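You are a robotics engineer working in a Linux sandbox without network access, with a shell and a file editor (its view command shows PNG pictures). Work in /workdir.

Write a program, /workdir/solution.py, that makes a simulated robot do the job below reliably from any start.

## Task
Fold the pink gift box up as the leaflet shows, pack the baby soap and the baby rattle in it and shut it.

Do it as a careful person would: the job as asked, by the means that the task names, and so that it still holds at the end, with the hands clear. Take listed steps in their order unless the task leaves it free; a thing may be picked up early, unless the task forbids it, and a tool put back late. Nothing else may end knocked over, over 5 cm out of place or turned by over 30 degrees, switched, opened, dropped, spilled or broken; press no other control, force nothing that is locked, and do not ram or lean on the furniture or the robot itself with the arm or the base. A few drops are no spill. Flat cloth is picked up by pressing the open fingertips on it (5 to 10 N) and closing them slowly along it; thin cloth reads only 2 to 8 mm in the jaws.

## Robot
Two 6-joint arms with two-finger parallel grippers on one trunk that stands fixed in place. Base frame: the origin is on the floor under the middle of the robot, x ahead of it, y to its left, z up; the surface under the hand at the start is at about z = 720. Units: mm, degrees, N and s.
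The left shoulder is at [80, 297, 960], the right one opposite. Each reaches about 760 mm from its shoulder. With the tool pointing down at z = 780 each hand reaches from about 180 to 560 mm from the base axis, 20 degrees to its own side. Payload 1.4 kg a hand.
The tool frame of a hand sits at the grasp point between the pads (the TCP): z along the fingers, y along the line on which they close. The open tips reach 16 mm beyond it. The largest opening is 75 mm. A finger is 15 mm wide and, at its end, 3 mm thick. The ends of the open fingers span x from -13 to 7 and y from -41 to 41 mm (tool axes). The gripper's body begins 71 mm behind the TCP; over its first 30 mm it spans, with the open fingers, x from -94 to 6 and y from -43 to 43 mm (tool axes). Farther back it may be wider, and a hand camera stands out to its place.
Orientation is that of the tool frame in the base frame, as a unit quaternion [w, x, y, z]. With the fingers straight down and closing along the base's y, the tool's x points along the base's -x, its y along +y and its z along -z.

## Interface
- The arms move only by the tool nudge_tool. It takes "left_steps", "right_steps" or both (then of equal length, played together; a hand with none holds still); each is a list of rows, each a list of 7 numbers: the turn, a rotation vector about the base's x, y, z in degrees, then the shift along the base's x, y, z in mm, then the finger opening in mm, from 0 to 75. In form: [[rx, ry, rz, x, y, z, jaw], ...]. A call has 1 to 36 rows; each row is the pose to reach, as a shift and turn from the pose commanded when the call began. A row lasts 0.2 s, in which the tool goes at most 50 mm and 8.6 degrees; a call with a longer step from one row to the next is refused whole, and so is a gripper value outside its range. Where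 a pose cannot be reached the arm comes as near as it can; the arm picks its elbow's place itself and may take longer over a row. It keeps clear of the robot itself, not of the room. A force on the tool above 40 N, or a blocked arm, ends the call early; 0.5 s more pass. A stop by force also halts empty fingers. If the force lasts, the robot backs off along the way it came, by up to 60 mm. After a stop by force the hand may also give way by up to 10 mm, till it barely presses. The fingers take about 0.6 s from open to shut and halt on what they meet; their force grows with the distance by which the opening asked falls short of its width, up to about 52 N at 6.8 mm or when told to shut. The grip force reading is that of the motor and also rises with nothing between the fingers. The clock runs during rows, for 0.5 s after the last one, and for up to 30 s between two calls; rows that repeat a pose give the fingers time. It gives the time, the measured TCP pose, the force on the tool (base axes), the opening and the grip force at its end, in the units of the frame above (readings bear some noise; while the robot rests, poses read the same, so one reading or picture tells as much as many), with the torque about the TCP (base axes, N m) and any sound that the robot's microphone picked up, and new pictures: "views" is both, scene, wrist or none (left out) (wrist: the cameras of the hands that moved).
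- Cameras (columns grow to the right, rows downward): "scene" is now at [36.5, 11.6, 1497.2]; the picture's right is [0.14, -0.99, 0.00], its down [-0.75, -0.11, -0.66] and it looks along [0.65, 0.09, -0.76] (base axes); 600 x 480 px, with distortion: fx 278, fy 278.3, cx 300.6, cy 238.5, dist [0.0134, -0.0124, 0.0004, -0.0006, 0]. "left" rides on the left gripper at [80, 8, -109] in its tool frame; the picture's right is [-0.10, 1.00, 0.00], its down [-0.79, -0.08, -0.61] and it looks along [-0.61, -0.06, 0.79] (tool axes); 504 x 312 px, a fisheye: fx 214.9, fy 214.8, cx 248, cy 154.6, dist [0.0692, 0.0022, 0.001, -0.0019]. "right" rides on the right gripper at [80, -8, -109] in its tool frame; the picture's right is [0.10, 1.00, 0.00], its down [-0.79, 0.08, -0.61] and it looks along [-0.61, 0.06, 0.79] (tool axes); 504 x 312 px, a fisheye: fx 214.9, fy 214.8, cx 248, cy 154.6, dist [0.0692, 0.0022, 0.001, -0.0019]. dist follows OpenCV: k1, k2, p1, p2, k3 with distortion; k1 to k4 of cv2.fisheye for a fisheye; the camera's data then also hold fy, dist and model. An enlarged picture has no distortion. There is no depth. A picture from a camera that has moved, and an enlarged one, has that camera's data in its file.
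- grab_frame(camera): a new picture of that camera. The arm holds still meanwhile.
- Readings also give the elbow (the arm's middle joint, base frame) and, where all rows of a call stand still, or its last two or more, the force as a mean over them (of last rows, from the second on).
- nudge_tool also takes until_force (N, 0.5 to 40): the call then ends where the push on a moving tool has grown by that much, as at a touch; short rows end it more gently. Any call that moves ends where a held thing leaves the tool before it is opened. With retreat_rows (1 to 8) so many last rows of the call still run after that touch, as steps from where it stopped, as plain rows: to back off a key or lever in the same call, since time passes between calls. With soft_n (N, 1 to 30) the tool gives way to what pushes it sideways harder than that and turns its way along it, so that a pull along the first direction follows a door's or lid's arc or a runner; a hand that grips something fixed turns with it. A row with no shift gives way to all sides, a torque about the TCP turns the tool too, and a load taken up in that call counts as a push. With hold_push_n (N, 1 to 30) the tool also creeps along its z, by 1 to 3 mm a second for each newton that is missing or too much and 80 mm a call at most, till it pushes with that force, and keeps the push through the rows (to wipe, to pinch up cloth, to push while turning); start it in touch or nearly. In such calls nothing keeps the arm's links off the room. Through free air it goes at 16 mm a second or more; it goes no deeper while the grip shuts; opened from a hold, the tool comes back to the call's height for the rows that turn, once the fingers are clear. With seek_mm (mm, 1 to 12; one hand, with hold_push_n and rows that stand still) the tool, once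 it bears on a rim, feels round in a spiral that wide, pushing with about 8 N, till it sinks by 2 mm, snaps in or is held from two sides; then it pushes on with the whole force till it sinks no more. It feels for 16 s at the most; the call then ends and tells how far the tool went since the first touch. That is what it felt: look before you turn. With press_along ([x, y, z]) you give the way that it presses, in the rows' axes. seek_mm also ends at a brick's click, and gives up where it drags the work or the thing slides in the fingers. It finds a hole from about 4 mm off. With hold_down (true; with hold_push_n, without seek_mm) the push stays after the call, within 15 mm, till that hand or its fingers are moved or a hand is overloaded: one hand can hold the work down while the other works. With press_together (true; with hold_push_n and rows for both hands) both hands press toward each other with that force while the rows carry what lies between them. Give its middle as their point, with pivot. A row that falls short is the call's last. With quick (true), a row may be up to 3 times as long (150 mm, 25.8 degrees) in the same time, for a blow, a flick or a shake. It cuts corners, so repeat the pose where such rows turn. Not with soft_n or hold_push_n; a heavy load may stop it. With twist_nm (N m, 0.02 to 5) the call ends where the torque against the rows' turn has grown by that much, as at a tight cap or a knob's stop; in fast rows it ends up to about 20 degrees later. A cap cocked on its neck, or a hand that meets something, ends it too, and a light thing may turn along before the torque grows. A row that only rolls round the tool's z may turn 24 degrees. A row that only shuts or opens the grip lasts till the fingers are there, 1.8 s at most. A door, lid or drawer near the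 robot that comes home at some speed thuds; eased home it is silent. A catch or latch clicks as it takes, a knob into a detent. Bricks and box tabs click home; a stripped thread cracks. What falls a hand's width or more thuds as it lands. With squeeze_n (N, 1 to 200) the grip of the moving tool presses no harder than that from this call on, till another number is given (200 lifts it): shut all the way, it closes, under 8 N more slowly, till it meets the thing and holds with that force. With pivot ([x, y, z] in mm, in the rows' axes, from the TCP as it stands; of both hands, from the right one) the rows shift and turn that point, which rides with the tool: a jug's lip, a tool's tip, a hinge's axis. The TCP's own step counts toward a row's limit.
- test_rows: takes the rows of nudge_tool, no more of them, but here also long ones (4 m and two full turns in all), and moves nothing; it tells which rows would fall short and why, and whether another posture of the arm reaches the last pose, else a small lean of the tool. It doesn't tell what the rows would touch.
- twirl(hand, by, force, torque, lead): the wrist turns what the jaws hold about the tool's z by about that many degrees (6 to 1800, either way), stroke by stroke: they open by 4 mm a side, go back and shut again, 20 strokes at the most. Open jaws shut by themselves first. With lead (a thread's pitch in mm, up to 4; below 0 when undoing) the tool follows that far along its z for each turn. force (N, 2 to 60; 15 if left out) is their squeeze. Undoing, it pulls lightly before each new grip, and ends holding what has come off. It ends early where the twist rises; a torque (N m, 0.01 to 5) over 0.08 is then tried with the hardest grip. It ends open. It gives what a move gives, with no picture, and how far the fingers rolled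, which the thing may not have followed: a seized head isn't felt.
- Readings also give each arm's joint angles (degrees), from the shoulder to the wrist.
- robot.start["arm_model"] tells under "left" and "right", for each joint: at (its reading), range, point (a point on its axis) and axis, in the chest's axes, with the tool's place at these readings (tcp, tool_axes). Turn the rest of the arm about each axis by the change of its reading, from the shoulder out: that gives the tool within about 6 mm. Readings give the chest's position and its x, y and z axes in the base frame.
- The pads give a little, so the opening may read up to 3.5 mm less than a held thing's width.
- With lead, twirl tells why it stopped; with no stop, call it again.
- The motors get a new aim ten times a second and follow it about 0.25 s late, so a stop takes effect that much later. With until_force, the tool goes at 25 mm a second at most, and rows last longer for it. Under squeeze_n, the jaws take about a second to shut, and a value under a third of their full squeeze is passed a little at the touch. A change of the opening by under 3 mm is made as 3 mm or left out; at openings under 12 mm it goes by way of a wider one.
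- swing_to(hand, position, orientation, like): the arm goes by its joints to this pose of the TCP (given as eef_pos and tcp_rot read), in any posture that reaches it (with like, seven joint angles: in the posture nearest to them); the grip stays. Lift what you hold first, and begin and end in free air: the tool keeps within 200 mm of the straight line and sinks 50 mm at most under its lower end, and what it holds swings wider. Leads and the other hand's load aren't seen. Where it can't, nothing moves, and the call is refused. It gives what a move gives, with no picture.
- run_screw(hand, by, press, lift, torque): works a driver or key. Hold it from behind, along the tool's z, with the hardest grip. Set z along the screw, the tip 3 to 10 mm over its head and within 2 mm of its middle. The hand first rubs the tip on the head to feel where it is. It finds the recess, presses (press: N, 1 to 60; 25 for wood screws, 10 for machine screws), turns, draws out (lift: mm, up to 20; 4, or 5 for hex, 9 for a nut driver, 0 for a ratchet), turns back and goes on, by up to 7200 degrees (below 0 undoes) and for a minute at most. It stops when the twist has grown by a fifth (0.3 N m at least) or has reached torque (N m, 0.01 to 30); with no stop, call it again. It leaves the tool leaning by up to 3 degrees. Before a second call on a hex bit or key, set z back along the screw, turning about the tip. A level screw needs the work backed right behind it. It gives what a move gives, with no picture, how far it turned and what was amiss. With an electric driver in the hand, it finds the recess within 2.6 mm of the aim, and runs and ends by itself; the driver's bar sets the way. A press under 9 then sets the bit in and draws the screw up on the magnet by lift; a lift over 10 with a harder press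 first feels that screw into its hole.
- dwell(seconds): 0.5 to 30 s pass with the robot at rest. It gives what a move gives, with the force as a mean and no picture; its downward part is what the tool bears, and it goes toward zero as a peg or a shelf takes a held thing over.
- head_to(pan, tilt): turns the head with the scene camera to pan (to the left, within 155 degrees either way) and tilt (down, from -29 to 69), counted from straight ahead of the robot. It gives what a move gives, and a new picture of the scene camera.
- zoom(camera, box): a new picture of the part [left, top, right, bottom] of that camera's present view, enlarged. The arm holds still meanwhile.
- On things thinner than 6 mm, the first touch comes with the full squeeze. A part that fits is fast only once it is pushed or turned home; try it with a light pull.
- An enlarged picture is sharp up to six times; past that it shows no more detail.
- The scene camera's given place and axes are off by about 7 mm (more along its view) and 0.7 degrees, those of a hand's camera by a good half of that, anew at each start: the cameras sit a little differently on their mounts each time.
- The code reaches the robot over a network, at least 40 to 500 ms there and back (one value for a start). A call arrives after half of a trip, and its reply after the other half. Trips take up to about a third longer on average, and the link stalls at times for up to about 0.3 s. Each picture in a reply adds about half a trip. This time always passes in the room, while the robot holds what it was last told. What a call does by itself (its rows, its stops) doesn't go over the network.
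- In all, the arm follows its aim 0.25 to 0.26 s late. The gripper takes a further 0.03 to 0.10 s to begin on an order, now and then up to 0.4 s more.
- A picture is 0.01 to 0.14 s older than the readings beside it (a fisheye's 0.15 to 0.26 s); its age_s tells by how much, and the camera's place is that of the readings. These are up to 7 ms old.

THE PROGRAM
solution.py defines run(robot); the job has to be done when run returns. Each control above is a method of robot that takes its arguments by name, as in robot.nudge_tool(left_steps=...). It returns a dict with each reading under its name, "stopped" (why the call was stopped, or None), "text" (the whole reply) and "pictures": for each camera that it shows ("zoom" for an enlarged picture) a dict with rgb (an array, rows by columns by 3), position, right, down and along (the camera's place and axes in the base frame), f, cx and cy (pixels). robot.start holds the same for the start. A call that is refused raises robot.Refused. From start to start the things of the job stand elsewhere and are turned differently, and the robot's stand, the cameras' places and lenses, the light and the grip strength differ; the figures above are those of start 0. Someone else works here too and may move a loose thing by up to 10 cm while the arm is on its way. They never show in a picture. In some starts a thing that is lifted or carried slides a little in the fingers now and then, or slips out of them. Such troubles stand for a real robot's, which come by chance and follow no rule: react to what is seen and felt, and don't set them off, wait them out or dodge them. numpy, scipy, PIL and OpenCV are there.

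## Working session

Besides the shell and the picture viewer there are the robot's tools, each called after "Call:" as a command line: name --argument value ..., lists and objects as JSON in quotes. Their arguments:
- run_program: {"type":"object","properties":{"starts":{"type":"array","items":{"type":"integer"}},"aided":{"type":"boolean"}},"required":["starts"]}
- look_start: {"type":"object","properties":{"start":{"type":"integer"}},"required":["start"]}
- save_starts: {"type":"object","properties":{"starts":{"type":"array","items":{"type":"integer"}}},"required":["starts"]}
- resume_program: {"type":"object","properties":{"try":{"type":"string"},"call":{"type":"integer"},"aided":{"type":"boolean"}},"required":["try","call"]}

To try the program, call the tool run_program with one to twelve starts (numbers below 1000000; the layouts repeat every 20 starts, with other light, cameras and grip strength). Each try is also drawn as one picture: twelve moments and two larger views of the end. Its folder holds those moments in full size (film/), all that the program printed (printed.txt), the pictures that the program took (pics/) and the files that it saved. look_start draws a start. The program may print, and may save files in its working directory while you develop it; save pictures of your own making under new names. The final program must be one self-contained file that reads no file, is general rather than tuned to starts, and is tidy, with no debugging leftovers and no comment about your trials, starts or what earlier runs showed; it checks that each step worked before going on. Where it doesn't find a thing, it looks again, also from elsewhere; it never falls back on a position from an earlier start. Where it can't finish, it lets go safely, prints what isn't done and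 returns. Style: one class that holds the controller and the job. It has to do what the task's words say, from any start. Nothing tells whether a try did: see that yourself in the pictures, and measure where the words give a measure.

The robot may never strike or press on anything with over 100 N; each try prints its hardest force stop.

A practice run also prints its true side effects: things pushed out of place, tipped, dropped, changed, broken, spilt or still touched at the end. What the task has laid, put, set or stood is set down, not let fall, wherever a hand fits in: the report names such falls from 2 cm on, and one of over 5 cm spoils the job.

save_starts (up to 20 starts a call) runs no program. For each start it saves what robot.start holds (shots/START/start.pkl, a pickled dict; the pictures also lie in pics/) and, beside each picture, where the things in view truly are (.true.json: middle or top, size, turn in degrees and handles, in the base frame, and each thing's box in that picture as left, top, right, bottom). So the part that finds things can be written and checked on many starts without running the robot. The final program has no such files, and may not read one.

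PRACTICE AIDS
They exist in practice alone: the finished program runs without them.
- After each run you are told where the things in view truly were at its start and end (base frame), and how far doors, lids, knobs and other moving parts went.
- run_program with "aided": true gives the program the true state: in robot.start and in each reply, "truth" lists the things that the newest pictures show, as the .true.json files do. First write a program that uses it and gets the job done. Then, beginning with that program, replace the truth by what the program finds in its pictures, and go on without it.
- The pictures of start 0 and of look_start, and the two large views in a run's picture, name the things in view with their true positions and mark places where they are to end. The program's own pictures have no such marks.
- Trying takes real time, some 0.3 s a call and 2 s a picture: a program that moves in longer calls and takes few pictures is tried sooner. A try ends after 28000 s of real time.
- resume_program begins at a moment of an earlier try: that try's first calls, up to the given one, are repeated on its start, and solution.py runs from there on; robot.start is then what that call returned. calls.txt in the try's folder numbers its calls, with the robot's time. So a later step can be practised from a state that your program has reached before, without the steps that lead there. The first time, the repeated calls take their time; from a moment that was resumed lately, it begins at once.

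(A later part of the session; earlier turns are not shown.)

```bash
cd /workdir && sed -n 215,400p src/30_fold.py; cat src/45_shut.py; awk 'length>120{print FILENAME": "FNR}' src/*.py
```

```text
            self.look(hand)
            self.angles[name] = min(self.angles[name], most)
        raise RuntimeError(f'the {name} does not stay in')

    # Folding the front wall

    def push_over(self):
        """Wedge a finger under the inner wall, stand it up with the front wall and tip it over the ears."""
        hand, top, inner = self.left, self.angles['top'], self.angles['inner']

        def push(front, top, inner, overlap, force):
            edge, along, normal = along_panels((front, 53.2), (top, 6.7), (inner, 51.1))
            if front + top + inner < 45:
                along, normal = heading(135), heading(45)
            return profile(np.maximum(edge - overlap * along - 2 * normal, [-np.inf, 5]), 45, 46.2, force * normal)

        edge = along_panels((self.angles['front'], 53.2), (top, 6.7), (inner, 51.1))[0][0]
        self.hover(hand, profile((edge - 25, 70), 45, 46.2))
        self.unsure = ROLLED
        self.work(hand, [profile((edge - 15, 7), 45, 46.2)], speed=15)
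        self.work(hand, [profile((edge - 5, 5), 45, 46.2), push(0, top, inner, 12, 0.5)], speed=4)
        self.work(hand, [push(front, top, inner, overlap, force)
                         for front, overlap, force in ((8, 14, 2), (16, 17, 2.5), (30, 22, 3))])
        self.work(hand, [push(front, top, inner, 26, 3.3) for front in (45, 60, 75, 90)])
        self.work(hand, [push(90, angle, inner, 26, 9) for angle in np.linspace(top, 90, 7)])
        self.work(hand, [push(90, 90, inner + 15, 26, 9)] * 6)
        self.work(hand, [push(front, angle, inner, 26, force) for front, angle, force
                         in ((90, 70, 5), (90, 45, 2), (70, 45, 1), (45, 45, 0), (30, 45, 0))], speed=10)

    def roll_over(self):
        """Stand the front wall up and draw the inner wall down toward it."""
        hand = self.left

        def fingers(outer, inner, force=(0, 0)):
            y, z = np.subtract(inner, outer)
            pose = profile(outer, np.degrees(np.arctan2(z, y)), np.hypot(y, z), force, at=int(outer[1] > 35))
            return vary(pose, [-38, 0, 0])

        def pushing(outer, force=(0, 0)):
            return fingers(outer, outer + SPAN * heading(45), force)

        self.swing(hand, self.placed(pushing((-140, 60))))
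        self.angles.update(front=90, top=82, inner=98)
        self.unsure = ROLLED
        self.work(hand, [pushing((-118, 22)), pushing((-100, 24), (2, 1)), pushing((-92, 29), (3, 2)),
                         pushing((-80, 36), (5, 2)), pushing((-69, 40), (7, 0))])
        self.work(hand, [fingers((-68.2, 36), (-26, 72), (6.5, 0)), fingers((-68.2, 36), (-27, 57), (4, -3))],
                  squeeze_n=45)
        self.work(hand, [fingers((-68.2, 34), (-30, 43), (3, -5)), fingers((-68.2, 30), (-35, 30), (3, -7))])
        self.work(hand, [fingers((-68.2, 27), (-37, 27), (3, -5))] * 2)

    def squeeze_front(self):
        """Squeeze the two walls together, lower down if the tabs stick on the base; then bear down on them."""
        hand = self.left
        for height in (19, 13, 9):
            self.set_jaw(hand, 22)
            self.work(hand, [vary(profile((-68.2, height), 0, 23.2, (2, 0)), [-38, 0, 0])] * 2, speed=3)
            self.set_jaw(hand, 0, 5)
            self.wait(5)
            if self.opening(hand) < 11:
                break
        self.work(hand, [vary(profile((-68.2, height), 0, 10.2, (0, -22), at=0), [-38, 0, 0], jaw=0)] * 2)

    def press_tabs(self):
        """Prop the inner wall against the ears with the right hand, and pinch its top down with the left."""
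        left, right = self.hands

        def prop(inward=0, up=0, lift=0, back=0, jaw=21):
            pose = profile([0, 5 + lift] - back * heading(-50), 40, 22, end=-1)
            return vary(moved(pose, (50, -42, 0), -10), force=[0, -inward, up], jaw=jaw)

        def cap(inward=0, up=0, lift=0, back=0, jaw=39):
            return vary(profile((-68.2 - back, 19.5 + lift), 65, 40, (inward, up), at=-1), [-15, 0, 0], jaw=jaw)

        free = vary(right.way, force=ZERO)
        self.go(right, [free, backed(free, 110)], speed=12)
        self.work(right, [prop(back=125)], 12, 7)
        self.work(right, [prop(lift=3, back=15)], speed=12)
        self.work(right, [prop(3.5, 0, lift=3)] * 2 + [prop(6, -8), prop(8, -21)], speed=4)
        self.go(left, [vary(left.way, force=ZERO)] * 2)
        self.set_jaw(left, 24, 4)
        self.go(left, [vary(left.way, UP * 50)], speed=10)
        self.work(left, [cap(lift=25, back=25)], 12, 7)
        self.work(left, [cap(lift=8, back=3), cap(3, -4), cap(11, -18)], speed=4)
        strokes = [(right, prop(16, -14)), (left, cap(12, -23)), (left, cap(12, -23, jaw=35.5)),
                   (right, prop(8, -16)), (left, cap(10, -20))]
        for hand, pose in strokes * 3:
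            if 'click' not in self.heard:
                self.work(hand, [pose] * 3)
        self.together([cap(3, -14)] * 2, [prop()] * 2)
        self.work(right, [prop(back=3, jaw=6), prop(back=14, jaw=6)], speed=4)
        self.work(right, [prop(back=125, jaw=6)], speed=12)
        self.work(left, [cap(), cap(), cap(lift=8, back=6, jaw=44), cap(lift=55, back=45, jaw=44)], speed=12)

    def seat_tabs(self):
        """Press on the top of the locked front wall, which sinks its tabs all the way into their slots."""
        self.hold(self.left, vary(pressing((0, -62.5), 22, tool_axes([-1, 0, 0]), OPEN), UP * 53))
        self.rise(self.left, 140)
        self.park(self.left)

    # Raising the back wall and the lid

    def lift_lid(self):
        """Take the lid by its flap and lift it, so that a finger fits under it afterwards."""
        hand, flap = self.right, self.angles['flap']

        def grip(back, width, lift=0, force=0):
            lean = max(-18, 90 - back - flap)
            point, _, normal = along_panels((back, 175.9), (90 - back - lean, 22 + lift))
            return profile(point - normal * width / 2, lean, width, force * heading(90 - back), at=0, end=-1)

        start = self.angles['back']
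        self.hover(hand, grip(start, 35, 45))
        self.unsure = {'back': (0, 45), 'lid': (0, 20)}
        self.work(hand, [grip(start, 35), grip(start, 2.4), grip(start, 2.4)], speed=12, squeeze_n=25)
        self.work(hand, [grip(back, 2.4, force=0.7 + back / 90) for back in np.r_[np.linspace(start, 50, 6), [50] * 3]],
                  16, 6)
        self.work(hand, [grip(35, 2.4), grip(20, 2.4), grip(20, 35), grip(20, 35, 45)], 16, 6)
        self.work(hand, [profile((-290, 140), 20, 5.2, end=-1)], speed=20)
        self.look(hand)

    def raise_back(self):
        """Wedge the fingers under the lid and push it up till the back wall meets the ears."""
        hand, start, lid = self.right, self.angles['back'], self.angles['lid']

        def fingers(upper_tip, force):
            return profile(upper_tip - 5.2 * heading(55), 55, 5.2, force, at=0, end=-1)

        def wedge(back, overlap, force, gap=0):
            tip = along_panels((back, 53.1), (lid, 122.8))[0] - overlap * heading(126) - 3 * heading(36) - [gap, 0]
            return fingers(np.maximum(tip, [-np.inf, 8.5]), force * heading(36))

        def push(back, force, bent=0, gap=0):
            point, _, normal = along_panels((back, 53.1), (lid + bent, 85))
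            return fingers(point - normal * (3 + gap), force * normal)

        self.swing(hand, self.placed(vary(wedge(start, 16, 0, 45), UP * 50)))
        self.unsure = RAISED
        self.work(hand, [wedge(start, 16, 0, 25), wedge(start, 16, 0)], speed=8)
        self.work(hand, [wedge(start + 6, 20, 1), wedge(start + 14, 26, 1.4), wedge(max(40, start + 20), 33, 1.6),
                         wedge(max(54, start + 25), 33, 1.8)], speed=8)
        self.work(hand, [push(back, 2.2) for back in (65, 75, 85, 90)] + [push(90, 2.6, bent=8)], speed=10)
        self.wait(5)
        self.work(hand, [push(80, 1.5), push(65, 0.5), push(54, 0), push(44, 0, gap=50)], speed=12)

    def clamp_front(self, force):
        """Grip the front wall and bear down, against the tipping that raising the lid brings."""
        self.hover(self.left, astride_front(85, 36))
        self.work(self.left, [astride_front(22, 36)], speed=15)
        self.work(self.left, [astride_front(22, 10, squeeze=9)] * 2, squeeze_n=40)
        self.work(self.left, [vary(astride_front(22, 10, squeeze=9), force=-UP * force, at=TIP - [0, 45, 0])])

    def unclamp(self):
        unloaded = vary(self.left.way, force=ZERO)
        self.go(self.left, [unloaded, unloaded, vary(unloaded, jaw=36)])
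        self.rise(self.left, 110)

    # Shutting the lid

    @staticmethod
    def on_lid(back, lid, along, press=0.0, drag=0.0, at=-1.0, gap=0.0, heel=0.0):
        """The open right hand with its front fingertip `along` the lid and the other raised by `heel`."""
        point, outward, normal = along_panels((back, 53.1), (lid, along))
        lean = min(55, 180 - back - lid - heel)
        return profile(point - normal * (2 + gap) - SPAN * heading(lean), lean, SPAN,
                       press * normal + drag * outward, at=at, end=-1)

    def set_stop(self):
        """Bear down on the front wall with the upper finger of the left hand, the lower one before the wall."""
        hand, stop = self.left, profile((-72, 36.5), 62, 24, at=-1)
        self.hover(hand, vary(stop, [0, -35, 50]))
        for _ in range(3):
            self.work(hand, [vary(stop, [0, -20, 7])], speed=15)
            self.work(hand, [vary(stop, UP * 7)] * 2 + [stop, vary(stop, force=[0, 2, -10])], speed=3)
            if self.shortfall(hand)[2] < 8:
                self.work(hand, [vary(stop, force=[0, 4, -22])])
            if self.shortfall(hand)[2] < 8:
                return stop
            self.work(hand, [vary(stop, [0, -20, -10])])
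            stop = vary(stop, [0, 3, 0])
        raise RuntimeError('the left hand slips off the front wall')

    def lower_lid(self):
        """With the left hand as a stop at the front wall, push the lid over till its wings are in."""
        left, right, lid = self.left, self.right, self.angles['lid']
        stop = self.set_stop()
        self.unsure = {'flap': (10, 80)}
        self.swing(right, self.placed(self.on_lid(54, lid, 72, gap=45)))
        self.work(right, [self.on_lid(54, lid, 72)], speed=12)
        self.work(left, [vary(stop, force=[0, 7, -22])])
        self.work(right, [self.on_lid(back, max(lid, bent), 72, press, heel=4)
                          for back, bent, press in ((65, 5, 1), (75, 10, 1.5), (85, 16, 2), (90, 22, 2.4))])
        self.work(right, [self.on_lid(90, angle, 66.5 + angle / 4, 3, 1, heel=4) for angle in (30, 40, 50, 58)])
        _, y, z = self.fingertip(right, -1)
        along = 81 + np.clip(8 - (66.7 - y) * sind(58) - (z - 54.7) * cosd(58), -5, 15)
        self.work(right, [self.on_lid(90, 60, along, 3, 1, heel=heel) for heel in (4, 0)])
        self.work(right, [self.on_lid(90, 60, along, 6, at=0), self.pin_lid(60, 0)])
        self.angles.update(back=90, lid=60)
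        self.work(left, [vary(stop, force=[0, 4, -12]), stop, vary(stop, [0, -45, 15]), vary(stop, [0, -50, 62])], 12)

    def pin_lid(self, lid, flap):
        """The right hand pins the box at the lid's hinge, the harder the farther the flap is bent."""
        press = np.interp(flap, [80, 104], [9, 19])
        return self.on_lid(90, lid, 84, press, np.interp(flap, [80, 104], [-2, -1]), 1 - 4.4 / press)

    def check_pin(self):
        """Make sure that the right hand's rear finger is on the lid and that the lid is still half open."""
        rear, front = self.fingertip(self.right, -1), self.fingertip(self.right, 1)
        if rear[1] > 67 or rear[2] < 51 or front[2] < 85:
            raise RuntimeError('the right hand has slipped on the lid')

    def tuck_flap(self):
        """Bend the flap under with the left hand while the right lowers it past the front wall."""
        left, right, rest, lean = self.left, self.right, self.angles['flap'], 62

        def tuck(lid, flap, gap=0, share=1.0):
            point, _, normal = (v * [-1, 1] for v in along_panels((90, 53.1), (lid, 122.8), (flap, 36)))
            slope, ahead = lid + flap - 90, np.interp(flap, [rest, 80, 95, 104], [5, 14, 10, 0])
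            force = share * 0.17 * np.clip(flap - rest, 0, 0.4 * flap + 9) / cosd(ahead) * heading(slope + ahead - 90)
            tip = point - 3 * normal - np.interp(slope - lean, [-8, 8], [0, 5.2]) * heading(lean)
            return profile(tip - gap * heading(lean - 90), lean, 5.2, force, at=0)

        self.unsure = {'flap': (0, 110)}
        self.work(left, [vary(tuck(60, rest, 20), UP * 10), vary(tuck(60, rest), UP * 4)], speed=12)
        for low, high in ((rest, 75), (75, 90), (90, 104)):
            flaps = np.linspace(low, high, 6)[1:]
            self.together([tuck(60, flap) for flap in flaps], [self.pin_lid(60, flap) for flap in flaps], 99, 99)
            if high < 100:
                self.check_pin()
        for lids in np.split(np.linspace(61.5, 72, 8), 2):
            self.together([tuck(lid, 104.5) for lid in lids], [self.pin_lid(lid, 104) for lid in lids], 99, 99)
        self.together([tuck(72, 100, 3, share) for share in (0.7, 0.4, 0.1)]
                      + [vary(tuck(72, 100, gap, 0), UP * gap * 0.4) for gap in (12, 25, 45)],
                      [self.pin_lid(74, flap) for flap in (98, 90, 80, 80, 80, 80)], 99, 99)
        self.angles.update(lid=74, flap=98)

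    def press_lid(self):
        """Press the lid level, and once more after the back wall has settled against the wings."""
        for start in (78, 88):
            self.work(self.right, [self.on_lid(90, start, 84, 6, at=0), self.on_lid(90, 88, 84, 11, at=0)]
                      + [self.on_lid(87.5, 92.5, 84, 11, -2, at=0)] * 3)
            self.work(self.right, [self.on_lid(87.5, 92.5, 84), self.on_lid(87.5, 90, 84, gap=10)])
        self.work(self.right, [self.on_lid(87.5, 90, 84, gap=70)], speed=12)
        self.angles.update(back=88, lid=92, flap=87)
```

```bash
cd /workdir && cat src/*.py > solution.py && python3 -m py_compile solution.py && mkdir -p dev/src_076 && cp src/*.py dev/src_076/ && (python3 -m pyflakes solution.py 2>&1 | head) ; grep -n "open(\|pickle\|truth\|import " solution.py
```

```text
python3.13: No module named pyflakes
8:from contextlib import suppress
9:from functools import cache
10:from itertools import product
11:from types import SimpleNamespace
13:import cv2
14:import numpy as np
15:from scipy.optimize import least_squares
16:from scipy.spatial import ConvexHull
17:from scipy.spatial.transform import Rotation
```

Call:
run_program --starts '[180,181,182,183,184,185,186,187,188,189,190,191]'

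```text
start 180: the program ran to its end; ended at 1437 s after 821 calls; force stops 1, the hardest at 40 N; side effects: none; picture: runs/076_start180/film.png
truly, at the start (base frame, mm): pink gift box middle [429.0, 115.0, 721.0], turned 178.0 degrees; baby soap middle [547.0, 313.0, 729.0], turned 113.0 degrees; pink gift box inside top [429.0, 114.0, 723.0], turned 178.0 degrees; baby rattle middle [533.0, -309.0, 729.0], turned 130.0 degrees; cabinet top panel middle [334.0, -765.0, 740.0], turned -94.0 degrees; screwdriver middle [680.0, -418.0, 731.0], turned 84.0 degrees; pink gift box inner wall middle [434.0, 268.0, 721.0], turned to -0.0 degrees (shut 90.0, open 0.0); pink gift box right front ear middle [319.0, 211.0, 721.0], turned to -0.0 degrees (shut 90.0, open 0.0); pink gift box wall top middle [433.0, 238.0, 721.0], turned to -0.0 degrees (shut 90.0, open 0.0); pink gift box lid flap middle [420.0, -149.0, 721.0], turned to 0.0 degrees (shut 90.0, open 0.0); pink gift box front wall middle [432.0, 208.0, 721.0], turned to -0.0 degrees (shut 90.0, open 0.0); screwdriver middle [718.0, 501.0, 733.0], turned 42.0 degrees
truly, at the end (base frame, mm): pink gift box middle [379.0, 43.0, 721.0], turned 178.0 degrees; pink gift box wall top middle [381.0, 106.0, 774.0], turned to 92.8 degrees (shut 90.0, open 0.0); pink gift box right front ear middle [324.0, 108.0, 748.0], turned to 89.6 degrees (shut 90.0, open 0.0); pink gift box front wall middle [381.0, 110.0, 748.0], turned to 89.5 degrees (shut 90.0, open 0.0); pink gift box inner wall middle [381.0, 102.0, 748.0], turned to 86.4 degrees (shut 90.0, open 0.0); pink gift box lid flap middle [381.0, 98.0, 750.0], turned to 86.2 degrees (shut 90.0, open 0.0); cabinet top panel middle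 [334.0, -765.0, 740.0], turned -94.0 degrees; screwdriver middle [680.0, -418.0, 731.0], turned 84.0 degrees; pink gift box right side middle [293.0, 46.0, 748.0], turned to 90.9 degrees (shut 90.0, open 0.0); pink gift box right lid wing middle [297.0, 41.0, 753.0], turned to 91.1 degrees (shut 90.0, open 0.0); pink gift box lid middle [379.0, 36.0, 773.0], turned to 93.6 degrees (shut 90.0, open 0.0); pink gift box right back ear middle [320.0, -19.0, 748.0], turned to 89.5 degrees (shut 90.0, open 0.0); pink gift box back wall middle [377.0, -25.0, 748.0], turned to 87.7 degrees (shut 90.0, open 0.0)
truly, parts that move: pink gift box inner wall turns from 90 (shut) to 0 (open) degrees: -0 at the start, -0 to 109.5 on the way, 86.4 at the end; pink gift box right front ear turns from 90 (shut) to 0 (open) degrees: -0 at the start, -67.5 to 172 on the way, 89.6 at the end; pink gift box wall top turns from 90 (shut) to 0 (open) degrees: -0 at the start, -0 to 98.1 on the way, 92.8 at the end; pink gift box lid flap turns from 90 (shut) to 0 (open) degrees: 0 at the start, 0 to 112.2 on the way, 86.2 at the end; pink gift box front wall turns from 90 (shut) to 0 (open) degrees: -0 at the start, -0.1 to 90.6 on the way, 89.5 at the end; pink gift box right side turns from 90 (shut) to 0 (open) degrees: -0 at the start, -0 to 157.5 on the way, 90.9 at the end; pink gift box left front ear turns from 90 (shut) to 0 (open) degrees: -0 at the start, -56.4 to 165.8 on the way, 89.6 at the end; pink gift box right lid wing turns from 90 (shut) to 0 (open) degrees: 0 at the start, 0 to 157.1 on the way, 91.1 at the end
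Trouble in the step "lock the front wall": stopped in row 3 (right hand): the force on the tool passed its limit at 40 N (the readings are from after the stop); the commanded pose is now the measured one
The box is folded, packed and shut.

start 181: the program ran to its end; ended at 1598 s after 828 calls; force stops 0; side effects: none; picture: runs/076_start181/film.png
truly, at the start (base frame, mm): pink gift box middle [366.0, -107.0, 721.0], turned 146.0 degrees; baby soap middle [492.0, 147.0, 729.0], turned -176.0 degrees; pink gift box inside top [365.0, -109.0, 723.0], turned 146.0 degrees; baby rattle middle [459.0, -365.0, 729.0], turned -48.0 degrees; pink gift box left lid wing middle [347.0, -317.0, 721.0], turned to 0.0 degrees (shut 90.0, open 0.0); right pink door pivot pin middle [458.0, 649.0, 866.0], slid to -0.0 (shut 0.0, open 8.0); pink gift box left back ear middle [408.0, -247.0, 721.0], turned to 0.0 degrees (shut 90.0, open 0.0); pink gift box lid middle [265.0, -257.0, 721.0], turned to -0.0 degrees (shut 90.0, open 0.0); pink gift box lid flap middle [218.0, -326.0, 721.0], turned to 0.0 degrees (shut 90.0, open 0.0); pink gift box back wall middle [314.0, -184.0, 721.0], turned to -0.0 degrees (shut 90.0, open 0.0); pink gift box left side middle [460.0, -170.0, 721.0], turned to -0.0 degrees (shut 90.0, open 0.0); pink gift box right lid wing middle [179.0, -203.0, 721.0], turned to 0.0 degrees (shut 90.0, open 0.0); pink gift box right back ear middle [221.0, -121.0, 721.0], turned to 0.0 degrees (shut 90.0, open 0.0); screwdriver middle [668.0, 401.0, 733.0], turned 42.0 degrees; loose right pink cabinet door middle [642.0, 677.0, 855.0], turned 132.0 degrees; pink gift box left front ear middle [511.0, -94.0, 721.0], turned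 to -0.0 degrees (shut 90.0, open 0.0)
truly, at the end (base frame, mm): pink gift box middle [377.0, 37.0, 721.0], turned 180.0 degrees; pink gift box wall top middle [378.0, 101.0, 774.0], turned to 93.5 degrees (shut 90.0, open 0.0); screwdriver middle [630.0, -519.0, 731.0], turned 84.0 degrees; pink gift box front wall middle [378.0, 104.0, 748.0], turned to 89.5 degrees (shut 90.0, open 0.0); pink gift box inner wall middle [378.0, 97.0, 748.0], turned to 85.7 degrees (shut 90.0, open 0.0); pink gift box lid flap middle [378.0, 92.0, 749.0], turned to 85.8 degrees (shut 90.0, open 0.0); screwdriver middle [668.0, 401.0, 733.0], turned 42.0 degrees; pink gift box right side middle [291.0, 38.0, 748.0], turned to 91.4 degrees (shut 90.0, open 0.0); pink gift box right lid wing middle [295.0, 33.0, 753.0], turned to 90.0 degrees (shut 90.0, open 0.0); pink gift box lid middle [377.0, 30.0, 773.0], turned to 94.0 degrees (shut 90.0, open 0.0); loose right pink cabinet door middle [642.0, 677.0, 855.0], turned 132.0 degrees; pink gift box right back ear middle [321.0, -26.0, 747.0], turned to 89.5 degrees (shut 90.0, open 0.0); pink gift box back wall middle [377.0, -30.0, 748.0], turned to 87.7 degrees (shut 90.0, open 0.0)
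truly, parts that move: pink gift box left lid wing turns from 90 (shut) to 0 (open) degrees: 0 at the start, 0 to 163.5 on the way, 95.1 at the end; right pink door pivot pin slides from 0 (shut) to 8 (open) mm: -0 at the start, -0 to -0 on the way, -0 at the end; pink gift box left back ear turns from 90 (shut) to 0 (open) degrees: 0 at the start, -58 to 156 on the way, 89.5 at the end; pink gift box lid turns from 90 (shut) to 0 (open) degrees: -0 at the start, -0.1 to 94 on the way, 94 at the end; pink gift box lid flap turns from 90 (shut) to 0 (open) degrees: 0 at the start, 0 to 112.9 on the way, 85.8 at the end; pink gift box back wall turns from 90 (shut) to 0 (open) degrees: -0 at the start, -1 to 90.5 on the way, 87.7 at the end; pink gift box left side turns from 90 (shut) to 0 (open) degrees: -0 at the start, -0 to 154.6 on the way, 89.8 at the end; pink gift box right lid wing turns from 90 (shut) to 0 (open) degrees: 0 at the start, 0 to 153.6 on the way, 90 at the end
The box is folded, packed and shut.

start 182: the program ran to its end; ended at 1713 s after 836 calls; force stops 0; side effects: none; picture: runs/076_start182/film.png
truly, at the start (base frame, mm): pink gift box middle [329.0, 20.0, 721.0], turned 140.0 degrees; baby soap middle [467.0, 253.0, 729.0], turned -118.0 degrees; pink gift box inside top [328.0, 19.0, 723.0], turned 140.0 degrees; baby rattle middle [515.0, -290.0, 729.0], turned -117.0 degrees; right pink door pivot pin middle [458.0, 699.0, 866.0], slid to -0.0 (shut 0.0, open 8.0); pink gift box left lid wing middle [289.0, -186.0, 721.0], turned to 0.0 degrees (shut 90.0, open 0.0); loose right pink cabinet door middle [642.0, 727.0, 855.0], turned 132.0 degrees; screwdriver middle [668.0, 451.0, 733.0], turned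 42.0 degrees; pink gift box lid flap middle [159.0, -183.0, 721.0], turned to 0.0 degrees (shut 90.0, open 0.0); screwdriver middle [630.0, -469.0, 731.0], turned 84.0 degrees; pink gift box right front ear middle [301.0, 164.0, 721.0], turned to -0.0 degrees (shut 90.0, open 0.0); pink gift box lid middle [213.0, -119.0, 721.0], turned to -0.0 degrees (shut 90.0, open 0.0); cabinet top panel middle [284.0, -815.0, 740.0], turned -94.0 degrees; pink gift box left back ear middle [356.0, -123.0, 721.0], turned to 0.0 degrees (shut 90.0, open 0.0); loose left teal cabinet door middle [694.0, 710.0, 750.0], turned 117.0 degrees
truly, at the end (base frame, mm): pink gift box middle [378.0, 36.0, 721.0], turned -180.0 degrees; screwdriver middle [630.0, -469.0, 731.0], turned 84.0 degrees; pink gift box wall top middle [378.0, 100.0, 775.0], turned to 88.3 degrees (shut 90.0, open 0.0); pink gift box front wall middle [378.0, 103.0, 748.0], turned to 89.5 degrees (shut 90.0, open 0.0); pink gift box inner wall middle [378.0, 96.0, 749.0], turned to 90.9 degrees (shut 90.0, open 0.0); pink gift box lid flap middle [378.0, 92.0, 749.0], turned to 86.1 degrees (shut 90.0, open 0.0); screwdriver middle [668.0, 451.0, 733.0], turned 42.0 degrees; pink gift box right side middle [292.0, 36.0, 748.0], turned to 91.4 degrees (shut 90.0, open 0.0); pink gift box right lid wing middle [297.0, 32.0, 753.0], turned to 91.9 degrees (shut 90.0, open 0.0); pink gift box lid middle [378.0, 29.0, 773.0], turned to 93.7 degrees (shut 90.0, open 0.0); cabinet top panel middle [284.0, -815.0, 740.0], turned -94.0 degrees; pink gift box right back ear middle [322.0, -27.0, 747.0], turned to 89.5 degrees (shut 90.0, open 0.0); pink gift box back wall middle [379.0, -31.0, 748.0], turned to 87.7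 degrees (shut 90.0, open 0.0)
truly, parts that move: right pink door pivot pin slides from 0 (shut) to 8 (open) mm: -0 at the start, -0 to -0 on the way, -0 at the end; pink gift box left lid wing turns from 90 (shut) to 0 (open) degrees: 0 at the start, 0 to 159.4 on the way, 92.7 at the end; pink gift box lid flap turns from 90 (shut) to 0 (open) degrees: 0 at the start, 0 to 116.3 on the way, 86.1 at the end; pink gift box right front ear turns from 90 (shut) to 0 (open) degrees: -0 at the start, -69 to 172 on the way, 89.6 at the end; pink gift box lid turns from 90 (shut) to 0 (open) degrees: -0 at the start, -0.1 to 93.7 on the way, 93.7 at the end; pink gift box left back ear turns from 90 (shut) to 0 (open) degrees: 0 at the start, -69.7 to 159 on the way, 89.5 at the end; pink gift box inner wall turns from 90 (shut) to 0 (open) degrees: -0 at the start, -0 to 110.6 on the way, 90.9 at the end; pink gift box wall top turns from 90 (shut) to 0 (open) degrees: -0 at the start, -0.1 to 96.4 on the way, 88.3 at the end
The box is folded, packed and shut.

start 183: the program ran to its end; ended at 1291 s after 775 calls; force stops 0; side effects: none; picture: runs/076_start183/film.png
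truly, at the start (base frame, mm): pink gift box middle [440.0, 99.0, 721.0], turned -179.0 degrees; baby soap middle [569.0, 346.0, 729.0], turned -48.0 degrees; pink gift box inside top [440.0, 97.0, 723.0], turned -179.0 degrees; baby rattle middle [534.0, -269.0, 729.0], turned -54.0 degrees; cabinet top panel middle [334.0, -715.0, 740.0], turned -94.0 degrees; pink gift box lid flap middle [443.0, -166.0, 721.0], turned to 0.0 degrees (shut 90.0, open 0.0); pink gift box inner wall middle [437.0, 251.0, 721.0], turned to -0.0 degrees (shut 90.0, open 0.0); pink gift box right front ear middle [325.0, 190.0, 721.0], turned to -0.0 degrees (shut 90.0, open 0.0); pink gift box right lid wing middle [340.0, -87.0, 721.0], turned to 0.0 degrees (shut 90.0, open 0.0); pink gift box wall top middle [438.0, 222.0, 721.0], turned to -0.0 degrees (shut 90.0, open 0.0); screwdriver middle [680.0, -369.0, 731.0], turned 84.0 degrees
truly, at the end (base frame, mm): pink gift box middle [379.0, 31.0, 721.0], turned 179.0 degrees; cabinet top panel middle [334.0, -715.0, 740.0], turned -94.0 degrees; pink gift box wall top middle [380.0, 94.0, 774.0], turned to 92.5 degrees (shut 90.0, open 0.0); pink gift box right front ear middle [323.0, 95.0, 748.0], turned to 89.6 degrees (shut 90.0, open 0.0); pink gift box front wall middle [380.0, 97.0, 748.0], turned to 89.5 degrees (shut 90.0, open 0.0); pink gift box inner wall middle [380.0, 90.0, 748.0], turned to 86.7 degrees (shut 90.0, open 0.0); pink gift box lid flap middle [380.0, 86.0, 749.0], turned to 85.9 degrees (shut 90.0, open 0.0); screwdriver middle [680.0, -369.0, 731.0], turned 84.0 degrees; pink gift box right side middle [293.0, 31.0, 748.0], turned to 90.0 degrees (shut 90.0, open 0.0); pink gift box right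 lid wing middle [298.0, 27.0, 753.0], turned to 90.9 degrees (shut 90.0, open 0.0); pink gift box right back ear middle [322.0, -32.0, 748.0], turned to 89.5 degrees (shut 90.0, open 0.0); pink gift box lid middle [379.0, 24.0, 773.0], turned to 93.9 degrees (shut 90.0, open 0.0); pink gift box back wall middle [379.0, -37.0, 748.0], turned to 87.7 degrees (shut 90.0, open 0.0)
truly, parts that move: pink gift box lid flap turns from 90 (shut) to 0 (open) degrees: 0 at the start, 0 to 110.7 on the way, 85.9 at the end; pink gift box inner wall turns from 90 (shut) to 0 (open) degrees: -0 at the start, -0 to 109.5 on the way, 86.7 at the end; pink gift box right front ear turns from 90 (shut) to 0 (open) degrees: -0 at the start, -46.7 to 172 on the way, 89.6 at the end; pink gift box right lid wing turns from 90 (shut) to 0 (open) degrees: 0 at the start, 0 to 156.4 on the way, 90.9 at the end; pink gift box wall top turns from 90 (shut) to 0 (open) degrees: -0 at the start, -0 to 96.9 on the way, 92.5 at the end; pink gift box front wall turns from 90 (shut) to 0 (open) degrees: -0 at the start, -0.1 to 90.6 on the way, 89.5 at the end; pink gift box right side turns from 90 (shut) to 0 (open) degrees: -0 at the start, -0 to 151.4 on the way, 90 at the end; pink gift box left front ear turns from 90 (shut) to 0 (open) degrees: -0 at the start, -60.4 to 164.3 on the way, 89.6 at the end
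The box is folded, packed and shut.

start 184: the program ran to its end; ended at 1668 s after 904 calls; force stops 0; side effects: none; picture: runs/076_start184/film.png
truly, at the start (base frame, mm): pink gift box middle [277.0, -57.0, 721.0], turned 143.0 degrees; baby soap middle [494.0, 169.0, 729.0], turned 52.0 degrees; pink gift box inside top [276.0, -58.0, 723.0], turned 143.0 degrees; baby rattle middle [413.0, -407.0, 729.0], turned 72.0 degrees; right pink door handle screw middle [441.0, 633.0, 884.0], turned to 0.0 degrees (shut 0.0, open 720.0); right pink door pivot pin middle [408.0, 649.0, 866.0], slid to -0.0 (shut 0.0, open 8.0); screwdriver middle [618.0, 401.0, 733.0], turned 42.0 degrees; loose right pink cabinet door middle [592.0, 677.0, 855.0], turned 132.0 degrees; pink gift box left lid wing middle [248.0, -265.0, 721.0], turned to 0.0 degrees (shut 90.0, open 0.0); pink gift box lid flap middle [118.0, -269.0, 721.0], turned to 0.0 degrees (shut 90.0, open 0.0); loose left teal cabinet door middle [644.0, 660.0, 750.0], turned 117.0 degrees; screwdriver middle [580.0, -519.0, 731.0], turned 84.0 degrees; pink gift box lid middle [168.0, -202.0, 721.0], turned to -0.0 degrees (shut 90.0, open 0.0); loose right teal cabinet door middle [661.0, 687.0, 776.0], turned 116.0 degrees; pink gift box left back ear middle [312.0, -199.0, 721.0], turned to 0.0 degrees (shut 90.0, open 0.0); loose left pink cabinet door middle [686.0, 690.0, 802.0], turned 117.0 degrees
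truly, at the end (base frame, mm): pink gift box middle [377.0, 42.0, 721.0], turned -180.0 degrees; screwdriver middle [580.0, -519.0, 731.0], turned 84.0 degrees; pink gift box wall top middle [377.0, 106.0, 775.0], turned to 90.1 degrees (shut 90.0, open 0.0); screwdriver middle [618.0, 401.0, 733.0], turned 42.0 degrees; pink gift box front wall middle [377.0, 109.0, 748.0], turned to 89.5 degrees (shut 90.0, open 0.0); pink gift box inner wall middle [377.0, 102.0, 748.0], turned to 89.2 degrees (shut 90.0, open 0.0); pink gift box lid flap middle [377.0, 97.0, 749.0], turned to 86.0 degrees (shut 90.0, open 0.0); gift box leaflet middle [626.0, -252.0, 853.0], turned -98.0 degrees; loose right pink cabinet door middle [592.0, 677.0, 855.0], turned 132.0 degrees; pink gift box right side middle [291.0, 42.0, 748.0], turned to 91.1 degrees (shut 90.0, open 0.0); pink gift box right lid wing middle [296.0, 37.0, 753.0], turned to 90.6 degrees (shut 90.0, open 0.0); pink gift box lid middle [377.0, 35.0, 773.0], turned to 93.7 degrees (shut 90.0, open 0.0); pink gift box right back ear middle [321.0, -22.0, 747.0], turned to 89.5 degrees (shut 90.0, open 0.0); pink gift box back wall middle [378.0, -26.0, 748.0], turned to 87.7 degrees (shut 90.0, open 0.0)
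truly, parts that move: right pink door handle screw turns from 0 (shut) to 720 (open) degrees: 0 at the start, 0 to 0 on the way, 0 at the end; right pink door pivot pin slides from 0 (shut) to 8 (open) mm: -0 at the start, -0 to -0 on the way, -0 at the end; pink gift box left lid wing turns from 90 (shut) to 0 (open) degrees: 0 at the start, 0 to 161.5 on the way, 94.1 at the end; pink gift box lid flap turns from 90 (shut) to 0 (open) degrees: 0 at the start, 0 to 110.7 on the way, 86 at the end; pink gift box lid turns from 90 (shut) to 0 (open) degrees: -0 at the start, -0.1 to 93.7 on the way, 93.7 at the end; pink gift box left back ear turns from 90 (shut) to 0 (open) degrees: 0 at the start, -66.3 to 158.4 on the way, 89.5 at the end; pink gift box right front ear turns from 90 (shut) to 0 (open) degrees: -0 at the start, -54.3 to 172 on the way, 89.6 at the end; pink gift box inner wall turns from 90 (shut) to 0 (open) degrees: -0 at the start, -0 to 109.8 on the way, 89.2 at the end
Trouble in the step "pack the things": the baby rattle is not between the fingers
The box is folded, packed and shut.

start 185: the program ran to its end; ended at 1674 s after 869 calls; force stops 0; side effects: none; picture: runs/076_start185/film.png
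truly, at the start (base frame, mm): pink gift box middle [320.0, 15.0, 721.0], turned 177.0 degrees; baby soap middle [537.0, 290.0, 729.0], turned -20.0 degrees; pink gift box inside top [320.0, 13.0, 723.0], turned 177.0 degrees; baby rattle middle [499.0, -276.0, 729.0], turned -74.0 degrees; pink gift box inner wall middle [327.0, 167.0, 721.0], turned to -0.0 degrees (shut 90.0, open 0.0); pink gift box wall top middle [326.0, 138.0, 721.0], turned to -0.0 degrees (shut 90.0, open 0.0); pink gift box back wall middle [316.0, -78.0, 721.0], turned to -0.0 degrees (shut 90.0, open 0.0); pink gift box front wall middle [324.0, 108.0, 721.0], turned to -0.0 degrees (shut 90.0, open 0.0); pink gift box left front ear middle [437.0, 102.0, 721.0], turned to -0.0 degrees (shut 90.0, open 0.0); pink gift box lid middle [312.0, -166.0, 721.0], turned to -0.0 degrees (shut 90.0, open 0.0); pink gift box left back ear middle [429.0, -83.0, 721.0], turned to 0.0 degrees (shut 90.0, open 0.0); pink gift box left lid wing middle [413.0, -174.0, 721.0], turned to 0.0 degrees (shut 90.0, open 0.0); pink gift box right back ear middle [203.0, -72.0, 721.0], turned to 0.0 degrees (shut 90.0, open 0.0); pink gift box right lid wing middle [210.0, -165.0, 721.0], turned to 0.0 degrees (shut 90.0, open 0.0); pink gift box lid flap middle [308.0, -250.0, 721.0], turned to 0.0 degrees (shut 90.0, open 0.0); pink gift box left side middle [433.0, 9.0, 721.0], turned to -0.0 degrees (shut 90.0, open 0.0)
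truly, at the end (base frame, mm): pink gift box middle [377.0, 41.0, 721.0], turned -180.0 degrees; screwdriver middle [630.0, -419.0, 731.0], turned 84.0 degrees; pink gift box wall top middle [376.0, 104.0, 774.0], turned to 92.8 degrees (shut 90.0, open 0.0); pink gift box right front ear middle [320.0, 104.0, 747.0], turned to 89.6 degrees (shut 90.0, open 0.0); pink gift box front wall middle [376.0, 108.0, 748.0], turned to 89.5 degrees (shut 90.0, open 0.0); pink gift box inner wall middle [376.0, 101.0, 748.0], turned to 86.4 degrees (shut 90.0, open 0.0); pink gift box lid flap middle [377.0, 96.0, 749.0], turned to 86.0 degrees (shut 90.0, open 0.0); cabinet top panel middle [284.0, -765.0, 740.0], turned -94.0 degrees; screwdriver middle [668.0, 501.0, 733.0], turned 42.0 degrees; pink gift box right side middle [291.0, 40.0, 748.0], turned to 91.3 degrees (shut 90.0, open 0.0); pink gift box right lid wing middle [296.0, 36.0, 753.0], turned to 91.9 degrees (shut 90.0, open 0.0); pink gift box lid middle [377.0, 34.0, 773.0], turned to 93.7 degrees (shut 90.0, open 0.0); pink gift box right back ear middle [321.0, -23.0, 747.0], turned to 89.5 degrees (shut 90.0, open 0.0); pink gift box back wall middle [378.0, -27.0, 748.0], turned to 87.7 degrees (shut 90.0, open 0.0)
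truly, parts that move: pink gift box inner wall turns from 90 (shut) to 0 (open) degrees: -0 at the start, -0 to 110.3 on the way, 86.4 at the end; pink gift box wall top turns from 90 (shut) to 0 (open) degrees: -0 at the start, -0 to 98 on the way, 92.8 at the end; pink gift box back wall turns from 90 (shut) to 0 (open) degrees: -0 at the start, -1.1 to 90.5 on the way, 87.7 at the end; pink gift box front wall turns from 90 (shut) to 0 (open) degrees: -0 at the start, -0.1 to 90.5 on the way, 89.5 at the end; pink gift box left front ear turns from 90 (shut) to 0 (open) degrees: -0 at the start, -58.2 to 164.5 on the way, 89.6 at the end; pink gift box lid turns from 90 (shut) to 0 (open) degrees: -0 at the start, -0.1 to 93.7 on the way, 93.7 at the end; pink gift box left back ear turns from 90 (shut) to 0 (open) degrees: 0 at the start, -58.1 to 159.9 on the way, 89.5 at the end; pink gift box left lid wing turns from 90 (shut) to 0 (open) degrees: 0 at the start, 0 to 163.8 on the way, 95.1 at the end
The box is folded, packed and shut.

start 186: the program ran to its end; ended at 1576 s after 863 calls; force stops 0; side effects: none; picture: runs/076_start186/film.png
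truly, at the start (base frame, mm): pink gift box middle [310.0, -97.0, 721.0], turned 147.0 degrees; baby soap middle [534.0, 178.0, 729.0], turned -88.0 degrees; pink gift box inside top [309.0, -99.0, 723.0], turned 147.0 degrees; baby rattle middle [501.0, -343.0, 729.0], turned 97.0 degrees; right pink door pivot pin middle [458.0, 650.0, 866.0], slid to -0.0 (shut 0.0, open 8.0); pink gift box lid flap middle [165.0, -319.0, 721.0], turned to 0.0 degrees (shut 90.0, open 0.0); pink gift box left lid wing middle [294.0, -307.0, 721.0], turned to 0.0 degrees (shut 90.0, open 0.0); screwdriver middle [668.0, 401.0, 733.0], turned 42.0 degrees; loose right pink cabinet door middle [642.0, 677.0, 855.0], turned 132.0 degrees; pink gift box lid middle [211.0, -249.0, 721.0], turned to -0.0 degrees (shut 90.0, open 0.0); pink gift box left back ear middle [354.0, -236.0, 721.0], turned to 0.0 degrees (shut 90.0, open 0.0); pink gift box back wall middle [259.0, -175.0, 721.0], turned to -0.0 degrees (shut 90.0, open 0.0); loose left teal cabinet door middle [694.0, 660.0, 750.0], turned 117.0 degrees; cabinet top panel middle [284.0, -865.0, 740.0], turned -94.0 degrees; screwdriver middle [630.0, -518.0, 731.0], turned 84.0 degrees; loose right teal cabinet door middle [711.0, 687.0, 776.0], turned 116.0 degrees
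truly, at the end (base frame, mm): pink gift box middle [377.0, 36.0, 721.0], turned 179.0 degrees; screwdriver middle [630.0, -518.0, 731.0], turned 84.0 degrees; pink gift box wall top middle [378.0, 100.0, 774.0], turned to 91.2 degrees (shut 90.0, open 0.0); pink gift box right front ear middle [321.0, 100.0, 748.0], turned to 89.6 degrees (shut 90.0, open 0.0); pink gift box front wall middle [378.0, 103.0, 748.0], turned to 89.5 degrees (shut 90.0, open 0.0); pink gift box inner wall middle [378.0, 96.0, 748.0], turned to 88.0 degrees (shut 90.0, open 0.0); pink gift box lid flap middle [378.0, 92.0, 749.0], turned to 85.9 degrees (shut 90.0, open 0.0); screwdriver middle [668.0, 401.0, 733.0], turned 42.0 degrees; pink gift box right side middle [290.0, 37.0, 748.0], turned to 90.0 degrees (shut 90.0, open 0.0); pink gift box right lid wing middle [295.0, 33.0, 753.0], turned to 91.1 degrees (shut 90.0, open 0.0); pink gift box lid middle [377.0, 29.0, 773.0], turned to 93.9 degrees (shut 90.0, open 0.0); loose right pink cabinet door middle [642.0, 677.0, 855.0], turned 132.0 degrees; pink gift box right back ear middle [319.0, -26.0, 748.0], turned to 89.5 degrees (shut 90.0, open 0.0); pink gift box back wall middle [376.0, -31.0, 748.0], turned to 87.7 degrees (shut 90.0, open 0.0)
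truly, parts that move: right pink door pivot pin slides from 0 (shut) to 8 (open) mm: -0 at the start, -0 to -0 on the way, -0 at the end; pink gift box lid flap turns from 90 (shut) to 0 (open) degrees: 0 at the start, 0 to 114.8 on the way, 85.9 at the end; pink gift box left lid wing turns from 90 (shut) to 0 (open) degrees: 0 at the start, 0 to 161.3 on the way, 93.5 at the end; pink gift box lid turns from 90 (shut) to 0 (open) degrees: -0 at the start, -0.1 to 93.9 on the way, 93.9 at the end; pink gift box left back ear turns from 90 (shut) to 0 (open) degrees: 0 at the start, -70.9 to 159.4 on the way, 89.5 at the end; pink gift box back wall turns from 90 (shut) to 0 (open) degrees: -0 at the start, -1.1 to 90.5 on the way, 87.7 at the end; pink gift box right front ear turns from 90 (shut) to 0 (open) degrees: -0 at the start, -47.4 to 172 on the way, 89.6 at the end; pink gift box left side turns from 90 (shut) to 0 (open) degrees: -0 at the start, -0 to 158.6 on the way, 89.9 at the end
The box is folded, packed and shut.

start 187: the program ran to its end; ended at 1493 s after 897 calls; force stops 0; side effects: none; picture: runs/076_start187/film.png
truly, at the start (base frame, mm): pink gift box middle [302.0, 32.0, 721.0], turned -158.0 degrees; baby soap middle [493.0, 285.0, 729.0], turned -11.0 degrees; pink gift box inside top [302.0, 30.0, 723.0], turned -158.0 degrees; baby rattle middle [470.0, -316.0, 729.0], turned -69.0 degrees; pink gift box back wall middle [336.0, -55.0, 721.0], turned to -0.0 degrees (shut 90.0, open 0.0); pink gift box lid middle [369.0, -136.0, 721.0], turned to -0.0 degrees (shut 90.0, open 0.0); pink gift box right lid wing middle [276.0, -177.0, 721.0], turned to 0.0 degrees (shut 90.0, open 0.0); pink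 gift box right back ear middle [231.0, -96.0, 721.0], turned to 0.0 degrees (shut 90.0, open 0.0); right pink door pivot pin middle [408.0, 750.0, 866.0], slid to -0.0 (shut 0.0, open 8.0); pink gift box lid flap middle [400.0, -214.0, 721.0], turned to 0.0 degrees (shut 90.0, open 0.0); pink gift box left lid wing middle [464.0, -101.0, 721.0], turned to 0.0 degrees (shut 90.0, open 0.0); pink gift box left back ear middle [441.0, -12.0, 721.0], turned to 0.0 degrees (shut 90.0, open 0.0); pink gift box right side middle [197.0, -10.0, 721.0], turned to -0.0 degrees (shut 90.0, open 0.0); pink gift box left side middle [407.0, 74.0, 721.0], turned to -0.0 degrees (shut 90.0, open 0.0); pink gift box front wall middle [267.0, 119.0, 721.0], turned to -0.0 degrees (shut 90.0, open 0.0); pink gift box right front ear middle [162.0, 76.0, 721.0], turned to -0.0 degrees (shut 90.0, open 0.0)
truly, at the end (base frame, mm): pink gift box middle [378.0, 40.0, 721.0], turned 180.0 degrees; screwdriver middle [580.0, -418.0, 731.0], turned 84.0 degrees; pink gift box wall top middle [378.0, 103.0, 775.0], turned to 89.4 degrees (shut 90.0, open 0.0); pink gift box right front ear middle [321.0, 103.0, 748.0], turned to 89.6 degrees (shut 90.0, open 0.0); pink gift box front wall middle [378.0, 107.0, 748.0], turned to 89.5 degrees (shut 90.0, open 0.0); screwdriver middle [618.0, 501.0, 733.0], turned 42.0 degrees; pink gift box inner wall middle [378.0, 99.0, 748.0], turned to 89.8 degrees (shut 90.0, open 0.0); pink gift box lid flap middle [378.0, 95.0, 749.0], turned to 86.1 degrees (shut 90.0, open 0.0); cabinet top panel middle [234.0, -765.0, 740.0], turned -94.0 degrees; pink gift box right side middle [292.0, 40.0, 748.0], turned to 90.8 degrees (shut 90.0, open 0.0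); pink gift box right lid wing middle [296.0, 35.0, 753.0], turned to 91.2 degrees (shut 90.0, open 0.0); pink gift box lid middle [378.0, 33.0, 773.0], turned to 93.7 degrees (shut 90.0, open 0.0); pink gift box right back ear middle [321.0, -24.0, 748.0], turned to 89.5 degrees (shut 90.0, open 0.0); pink gift box back wall middle [378.0, -28.0, 748.0], turned to 87.7 degrees (shut 90.0, open 0.0)
truly, parts that move: pink gift box back wall turns from 90 (shut) to 0 (open) degrees: -0 at the start, -1.3 to 90.5 on the way, 87.7 at the end; pink gift box lid turns from 90 (shut) to 0 (open) degrees: -0 at the start, -0.2 to 93.7 on the way, 93.7 at the end; pink gift box right lid wing turns from 90 (shut) to 0 (open) degrees: 0 at the start, 0 to 156.5 on the way, 91.2 at the end; pink gift box right back ear turns from 90 (shut) to 0 (open) degrees: 0 at the start, -71.8 to 167.2 on the way, 89.5 at the end; right pink door pivot pin slides from 0 (shut) to 8 (open) mm: -0 at the start, -0 to -0 on the way, -0 at the end; pink gift box lid flap turns from 90 (shut) to 0 (open) degrees: 0 at the start, 0 to 110.3 on the way, 86.1 at the end; pink gift box left lid wing turns from 90 (shut) to 0 (open) degrees: 0 at the start, 0 to 162.7 on the way, 94.9 at the end; pink gift box left back ear turns from 90 (shut) to 0 (open) degrees: 0 at the start, -62.7 to 164.5 on the way, 89.5 at the end
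Trouble in the step "make room": stopped in row 2 (left hand): the held thing left the tool; the commanded pose is now the measured one
Trouble in the step "make room": the baby soap is not between the fingers
The box is folded, packed and shut.

start 188: the program ran to its end; ended at 1470 s after 833 calls; force stops 0; side effects: none; picture: runs/076_start188/film.png
truly, at the start (base frame, mm): pink gift box middle [301.0, 37.0, 721.0], turned 159.0 degrees; baby soap middle [496.0, 259.0, 729.0], turned 179.0 degrees; pink gift box inside top [300.0, 36.0, 723.0], turned 159.0 degrees; baby rattle middle [519.0, -275.0, 729.0], turned 177.0 degrees; right pink door pivot pin middle [408.0, 749.0, 866.0], slid to -0.0 (shut 0.0, open 8.0); screwdriver middle [580.0, -419.0, 731.0], turned 84.0 degrees; cabinet top panel middle [234.0, -765.0, 740.0], turned -94.0 degrees; screwdriver middle [618.0, 501.0, 733.0], turned 42.0 degrees; loose right pink cabinet door middle [592.0, 777.0, 855.0], turned 132.0 degrees; pink gift box lid flap middle [207.0, -210.0, 721.0], turned to 0.0 degrees (shut 90.0, open 0.0); pink gift box left lid wing middle [330.0, -171.0, 721.0], turned to 0.0 degrees (shut 90.0, open 0.0); pink gift box inner wall middle [355.0, 180.0, 721.0], turned to 0.0 degrees (shut 90.0, open 0.0); pink gift box right front ear middle [228.0, 164.0, 721.0], turned to -0.0 degrees (shut 90.0, open 0.0); loose left teal cabinet door middle [644.0, 760.0, 750.0], turned 117.0 degrees; pink gift box wall top middle [345.0, 152.0, 721.0], turned to -0.0 degrees (shut 90.0, open 0.0); pink gift box lid middle [236.0, -132.0, 721.0], turned to -0.0 degrees (shut 90.0, open 0.0)
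truly, at the end (base frame, mm): pink gift box middle [379.0, 37.0, 721.0], turned 180.0 degrees; screwdriver middle [580.0, -419.0, 731.0], turned 84.0 degrees; pink gift box wall top middle [379.0, 100.0, 774.0], turned to 92.4 degrees (shut 90.0, open 0.0); pink gift box front wall middle [379.0, 104.0, 748.0], turned to 89.5 degrees (shut 90.0, open 0.0); screwdriver middle [618.0, 501.0, 733.0], turned 42.0 degrees; pink gift box inner wall middle [379.0, 96.0, 748.0], turned to 86.8 degrees (shut 90.0, open 0.0); pink gift box lid flap middle [379.0, 92.0, 750.0], turned to 86.3 degrees (shut 90.0, open 0.0); cabinet top panel middle [234.0, -765.0, 740.0], turned -94.0 degrees; pink gift box right side middle [292.0, 37.0, 748.0], turned to 90.1 degrees (shut 90.0, open 0.0); pink gift box right lid wing middle [297.0, 32.0, 754.0], turned to 91.4 degrees (shut 90.0, open 0.0); pink gift box lid middle [379.0, 30.0, 773.0], turned to 93.5 degrees (shut 90.0, open 0.0); pink gift box right back ear middle [322.0, -27.0, 748.0], turned to 89.5 degrees (shut 90.0, open 0.0); pink gift box back wall middle [379.0, -31.0, 748.0], turned to 87.7 degrees (shut 90.0, open 0.0)
truly, parts that move: right pink door pivot pin slides from 0 (shut) to 8 (open) mm: -0 at the start, -0 to -0 on the way, -0 at the end; pink gift box lid flap turns from 90 (shut) to 0 (open) degrees: 0 at the start, 0 to 112.5 on the way, 86.3 at the end; pink gift box left lid wing turns from 90 (shut) to 0 (open) degrees: 0 at the start, 0 to 162.2 on the way, 94.4 at the end; pink gift box inner wall turns from 90 (shut) to 0 (open) degrees: 0 at the start, -0.1 to 110.8 on the way, 86.8 at the end; pink gift box right front ear turns from 90 (shut) to 0 (open) degrees: -0 at the start, -51.1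 to 172 on the way, 89.6 at the end; pink gift box wall top turns from 90 (shut) to 0 (open) degrees: -0 at the start, -0.1 to 96.5 on the way, 92.4 at the end; pink gift box lid turns from 90 (shut) to 0 (open) degrees: -0 at the start, -0 to 93.5 on the way, 93.5 at the end; pink gift box front wall turns from 90 (shut) to 0 (open) degrees: -0 at the start, -0.1 to 90.6 on the way, 89.5 at the end
The box is folded, packed and shut.

start 189: the program ran to its end; ended at 1487 s after 847 calls; force stops 1, the hardest at 40 N; side effects: none; picture: runs/076_start189/film.png
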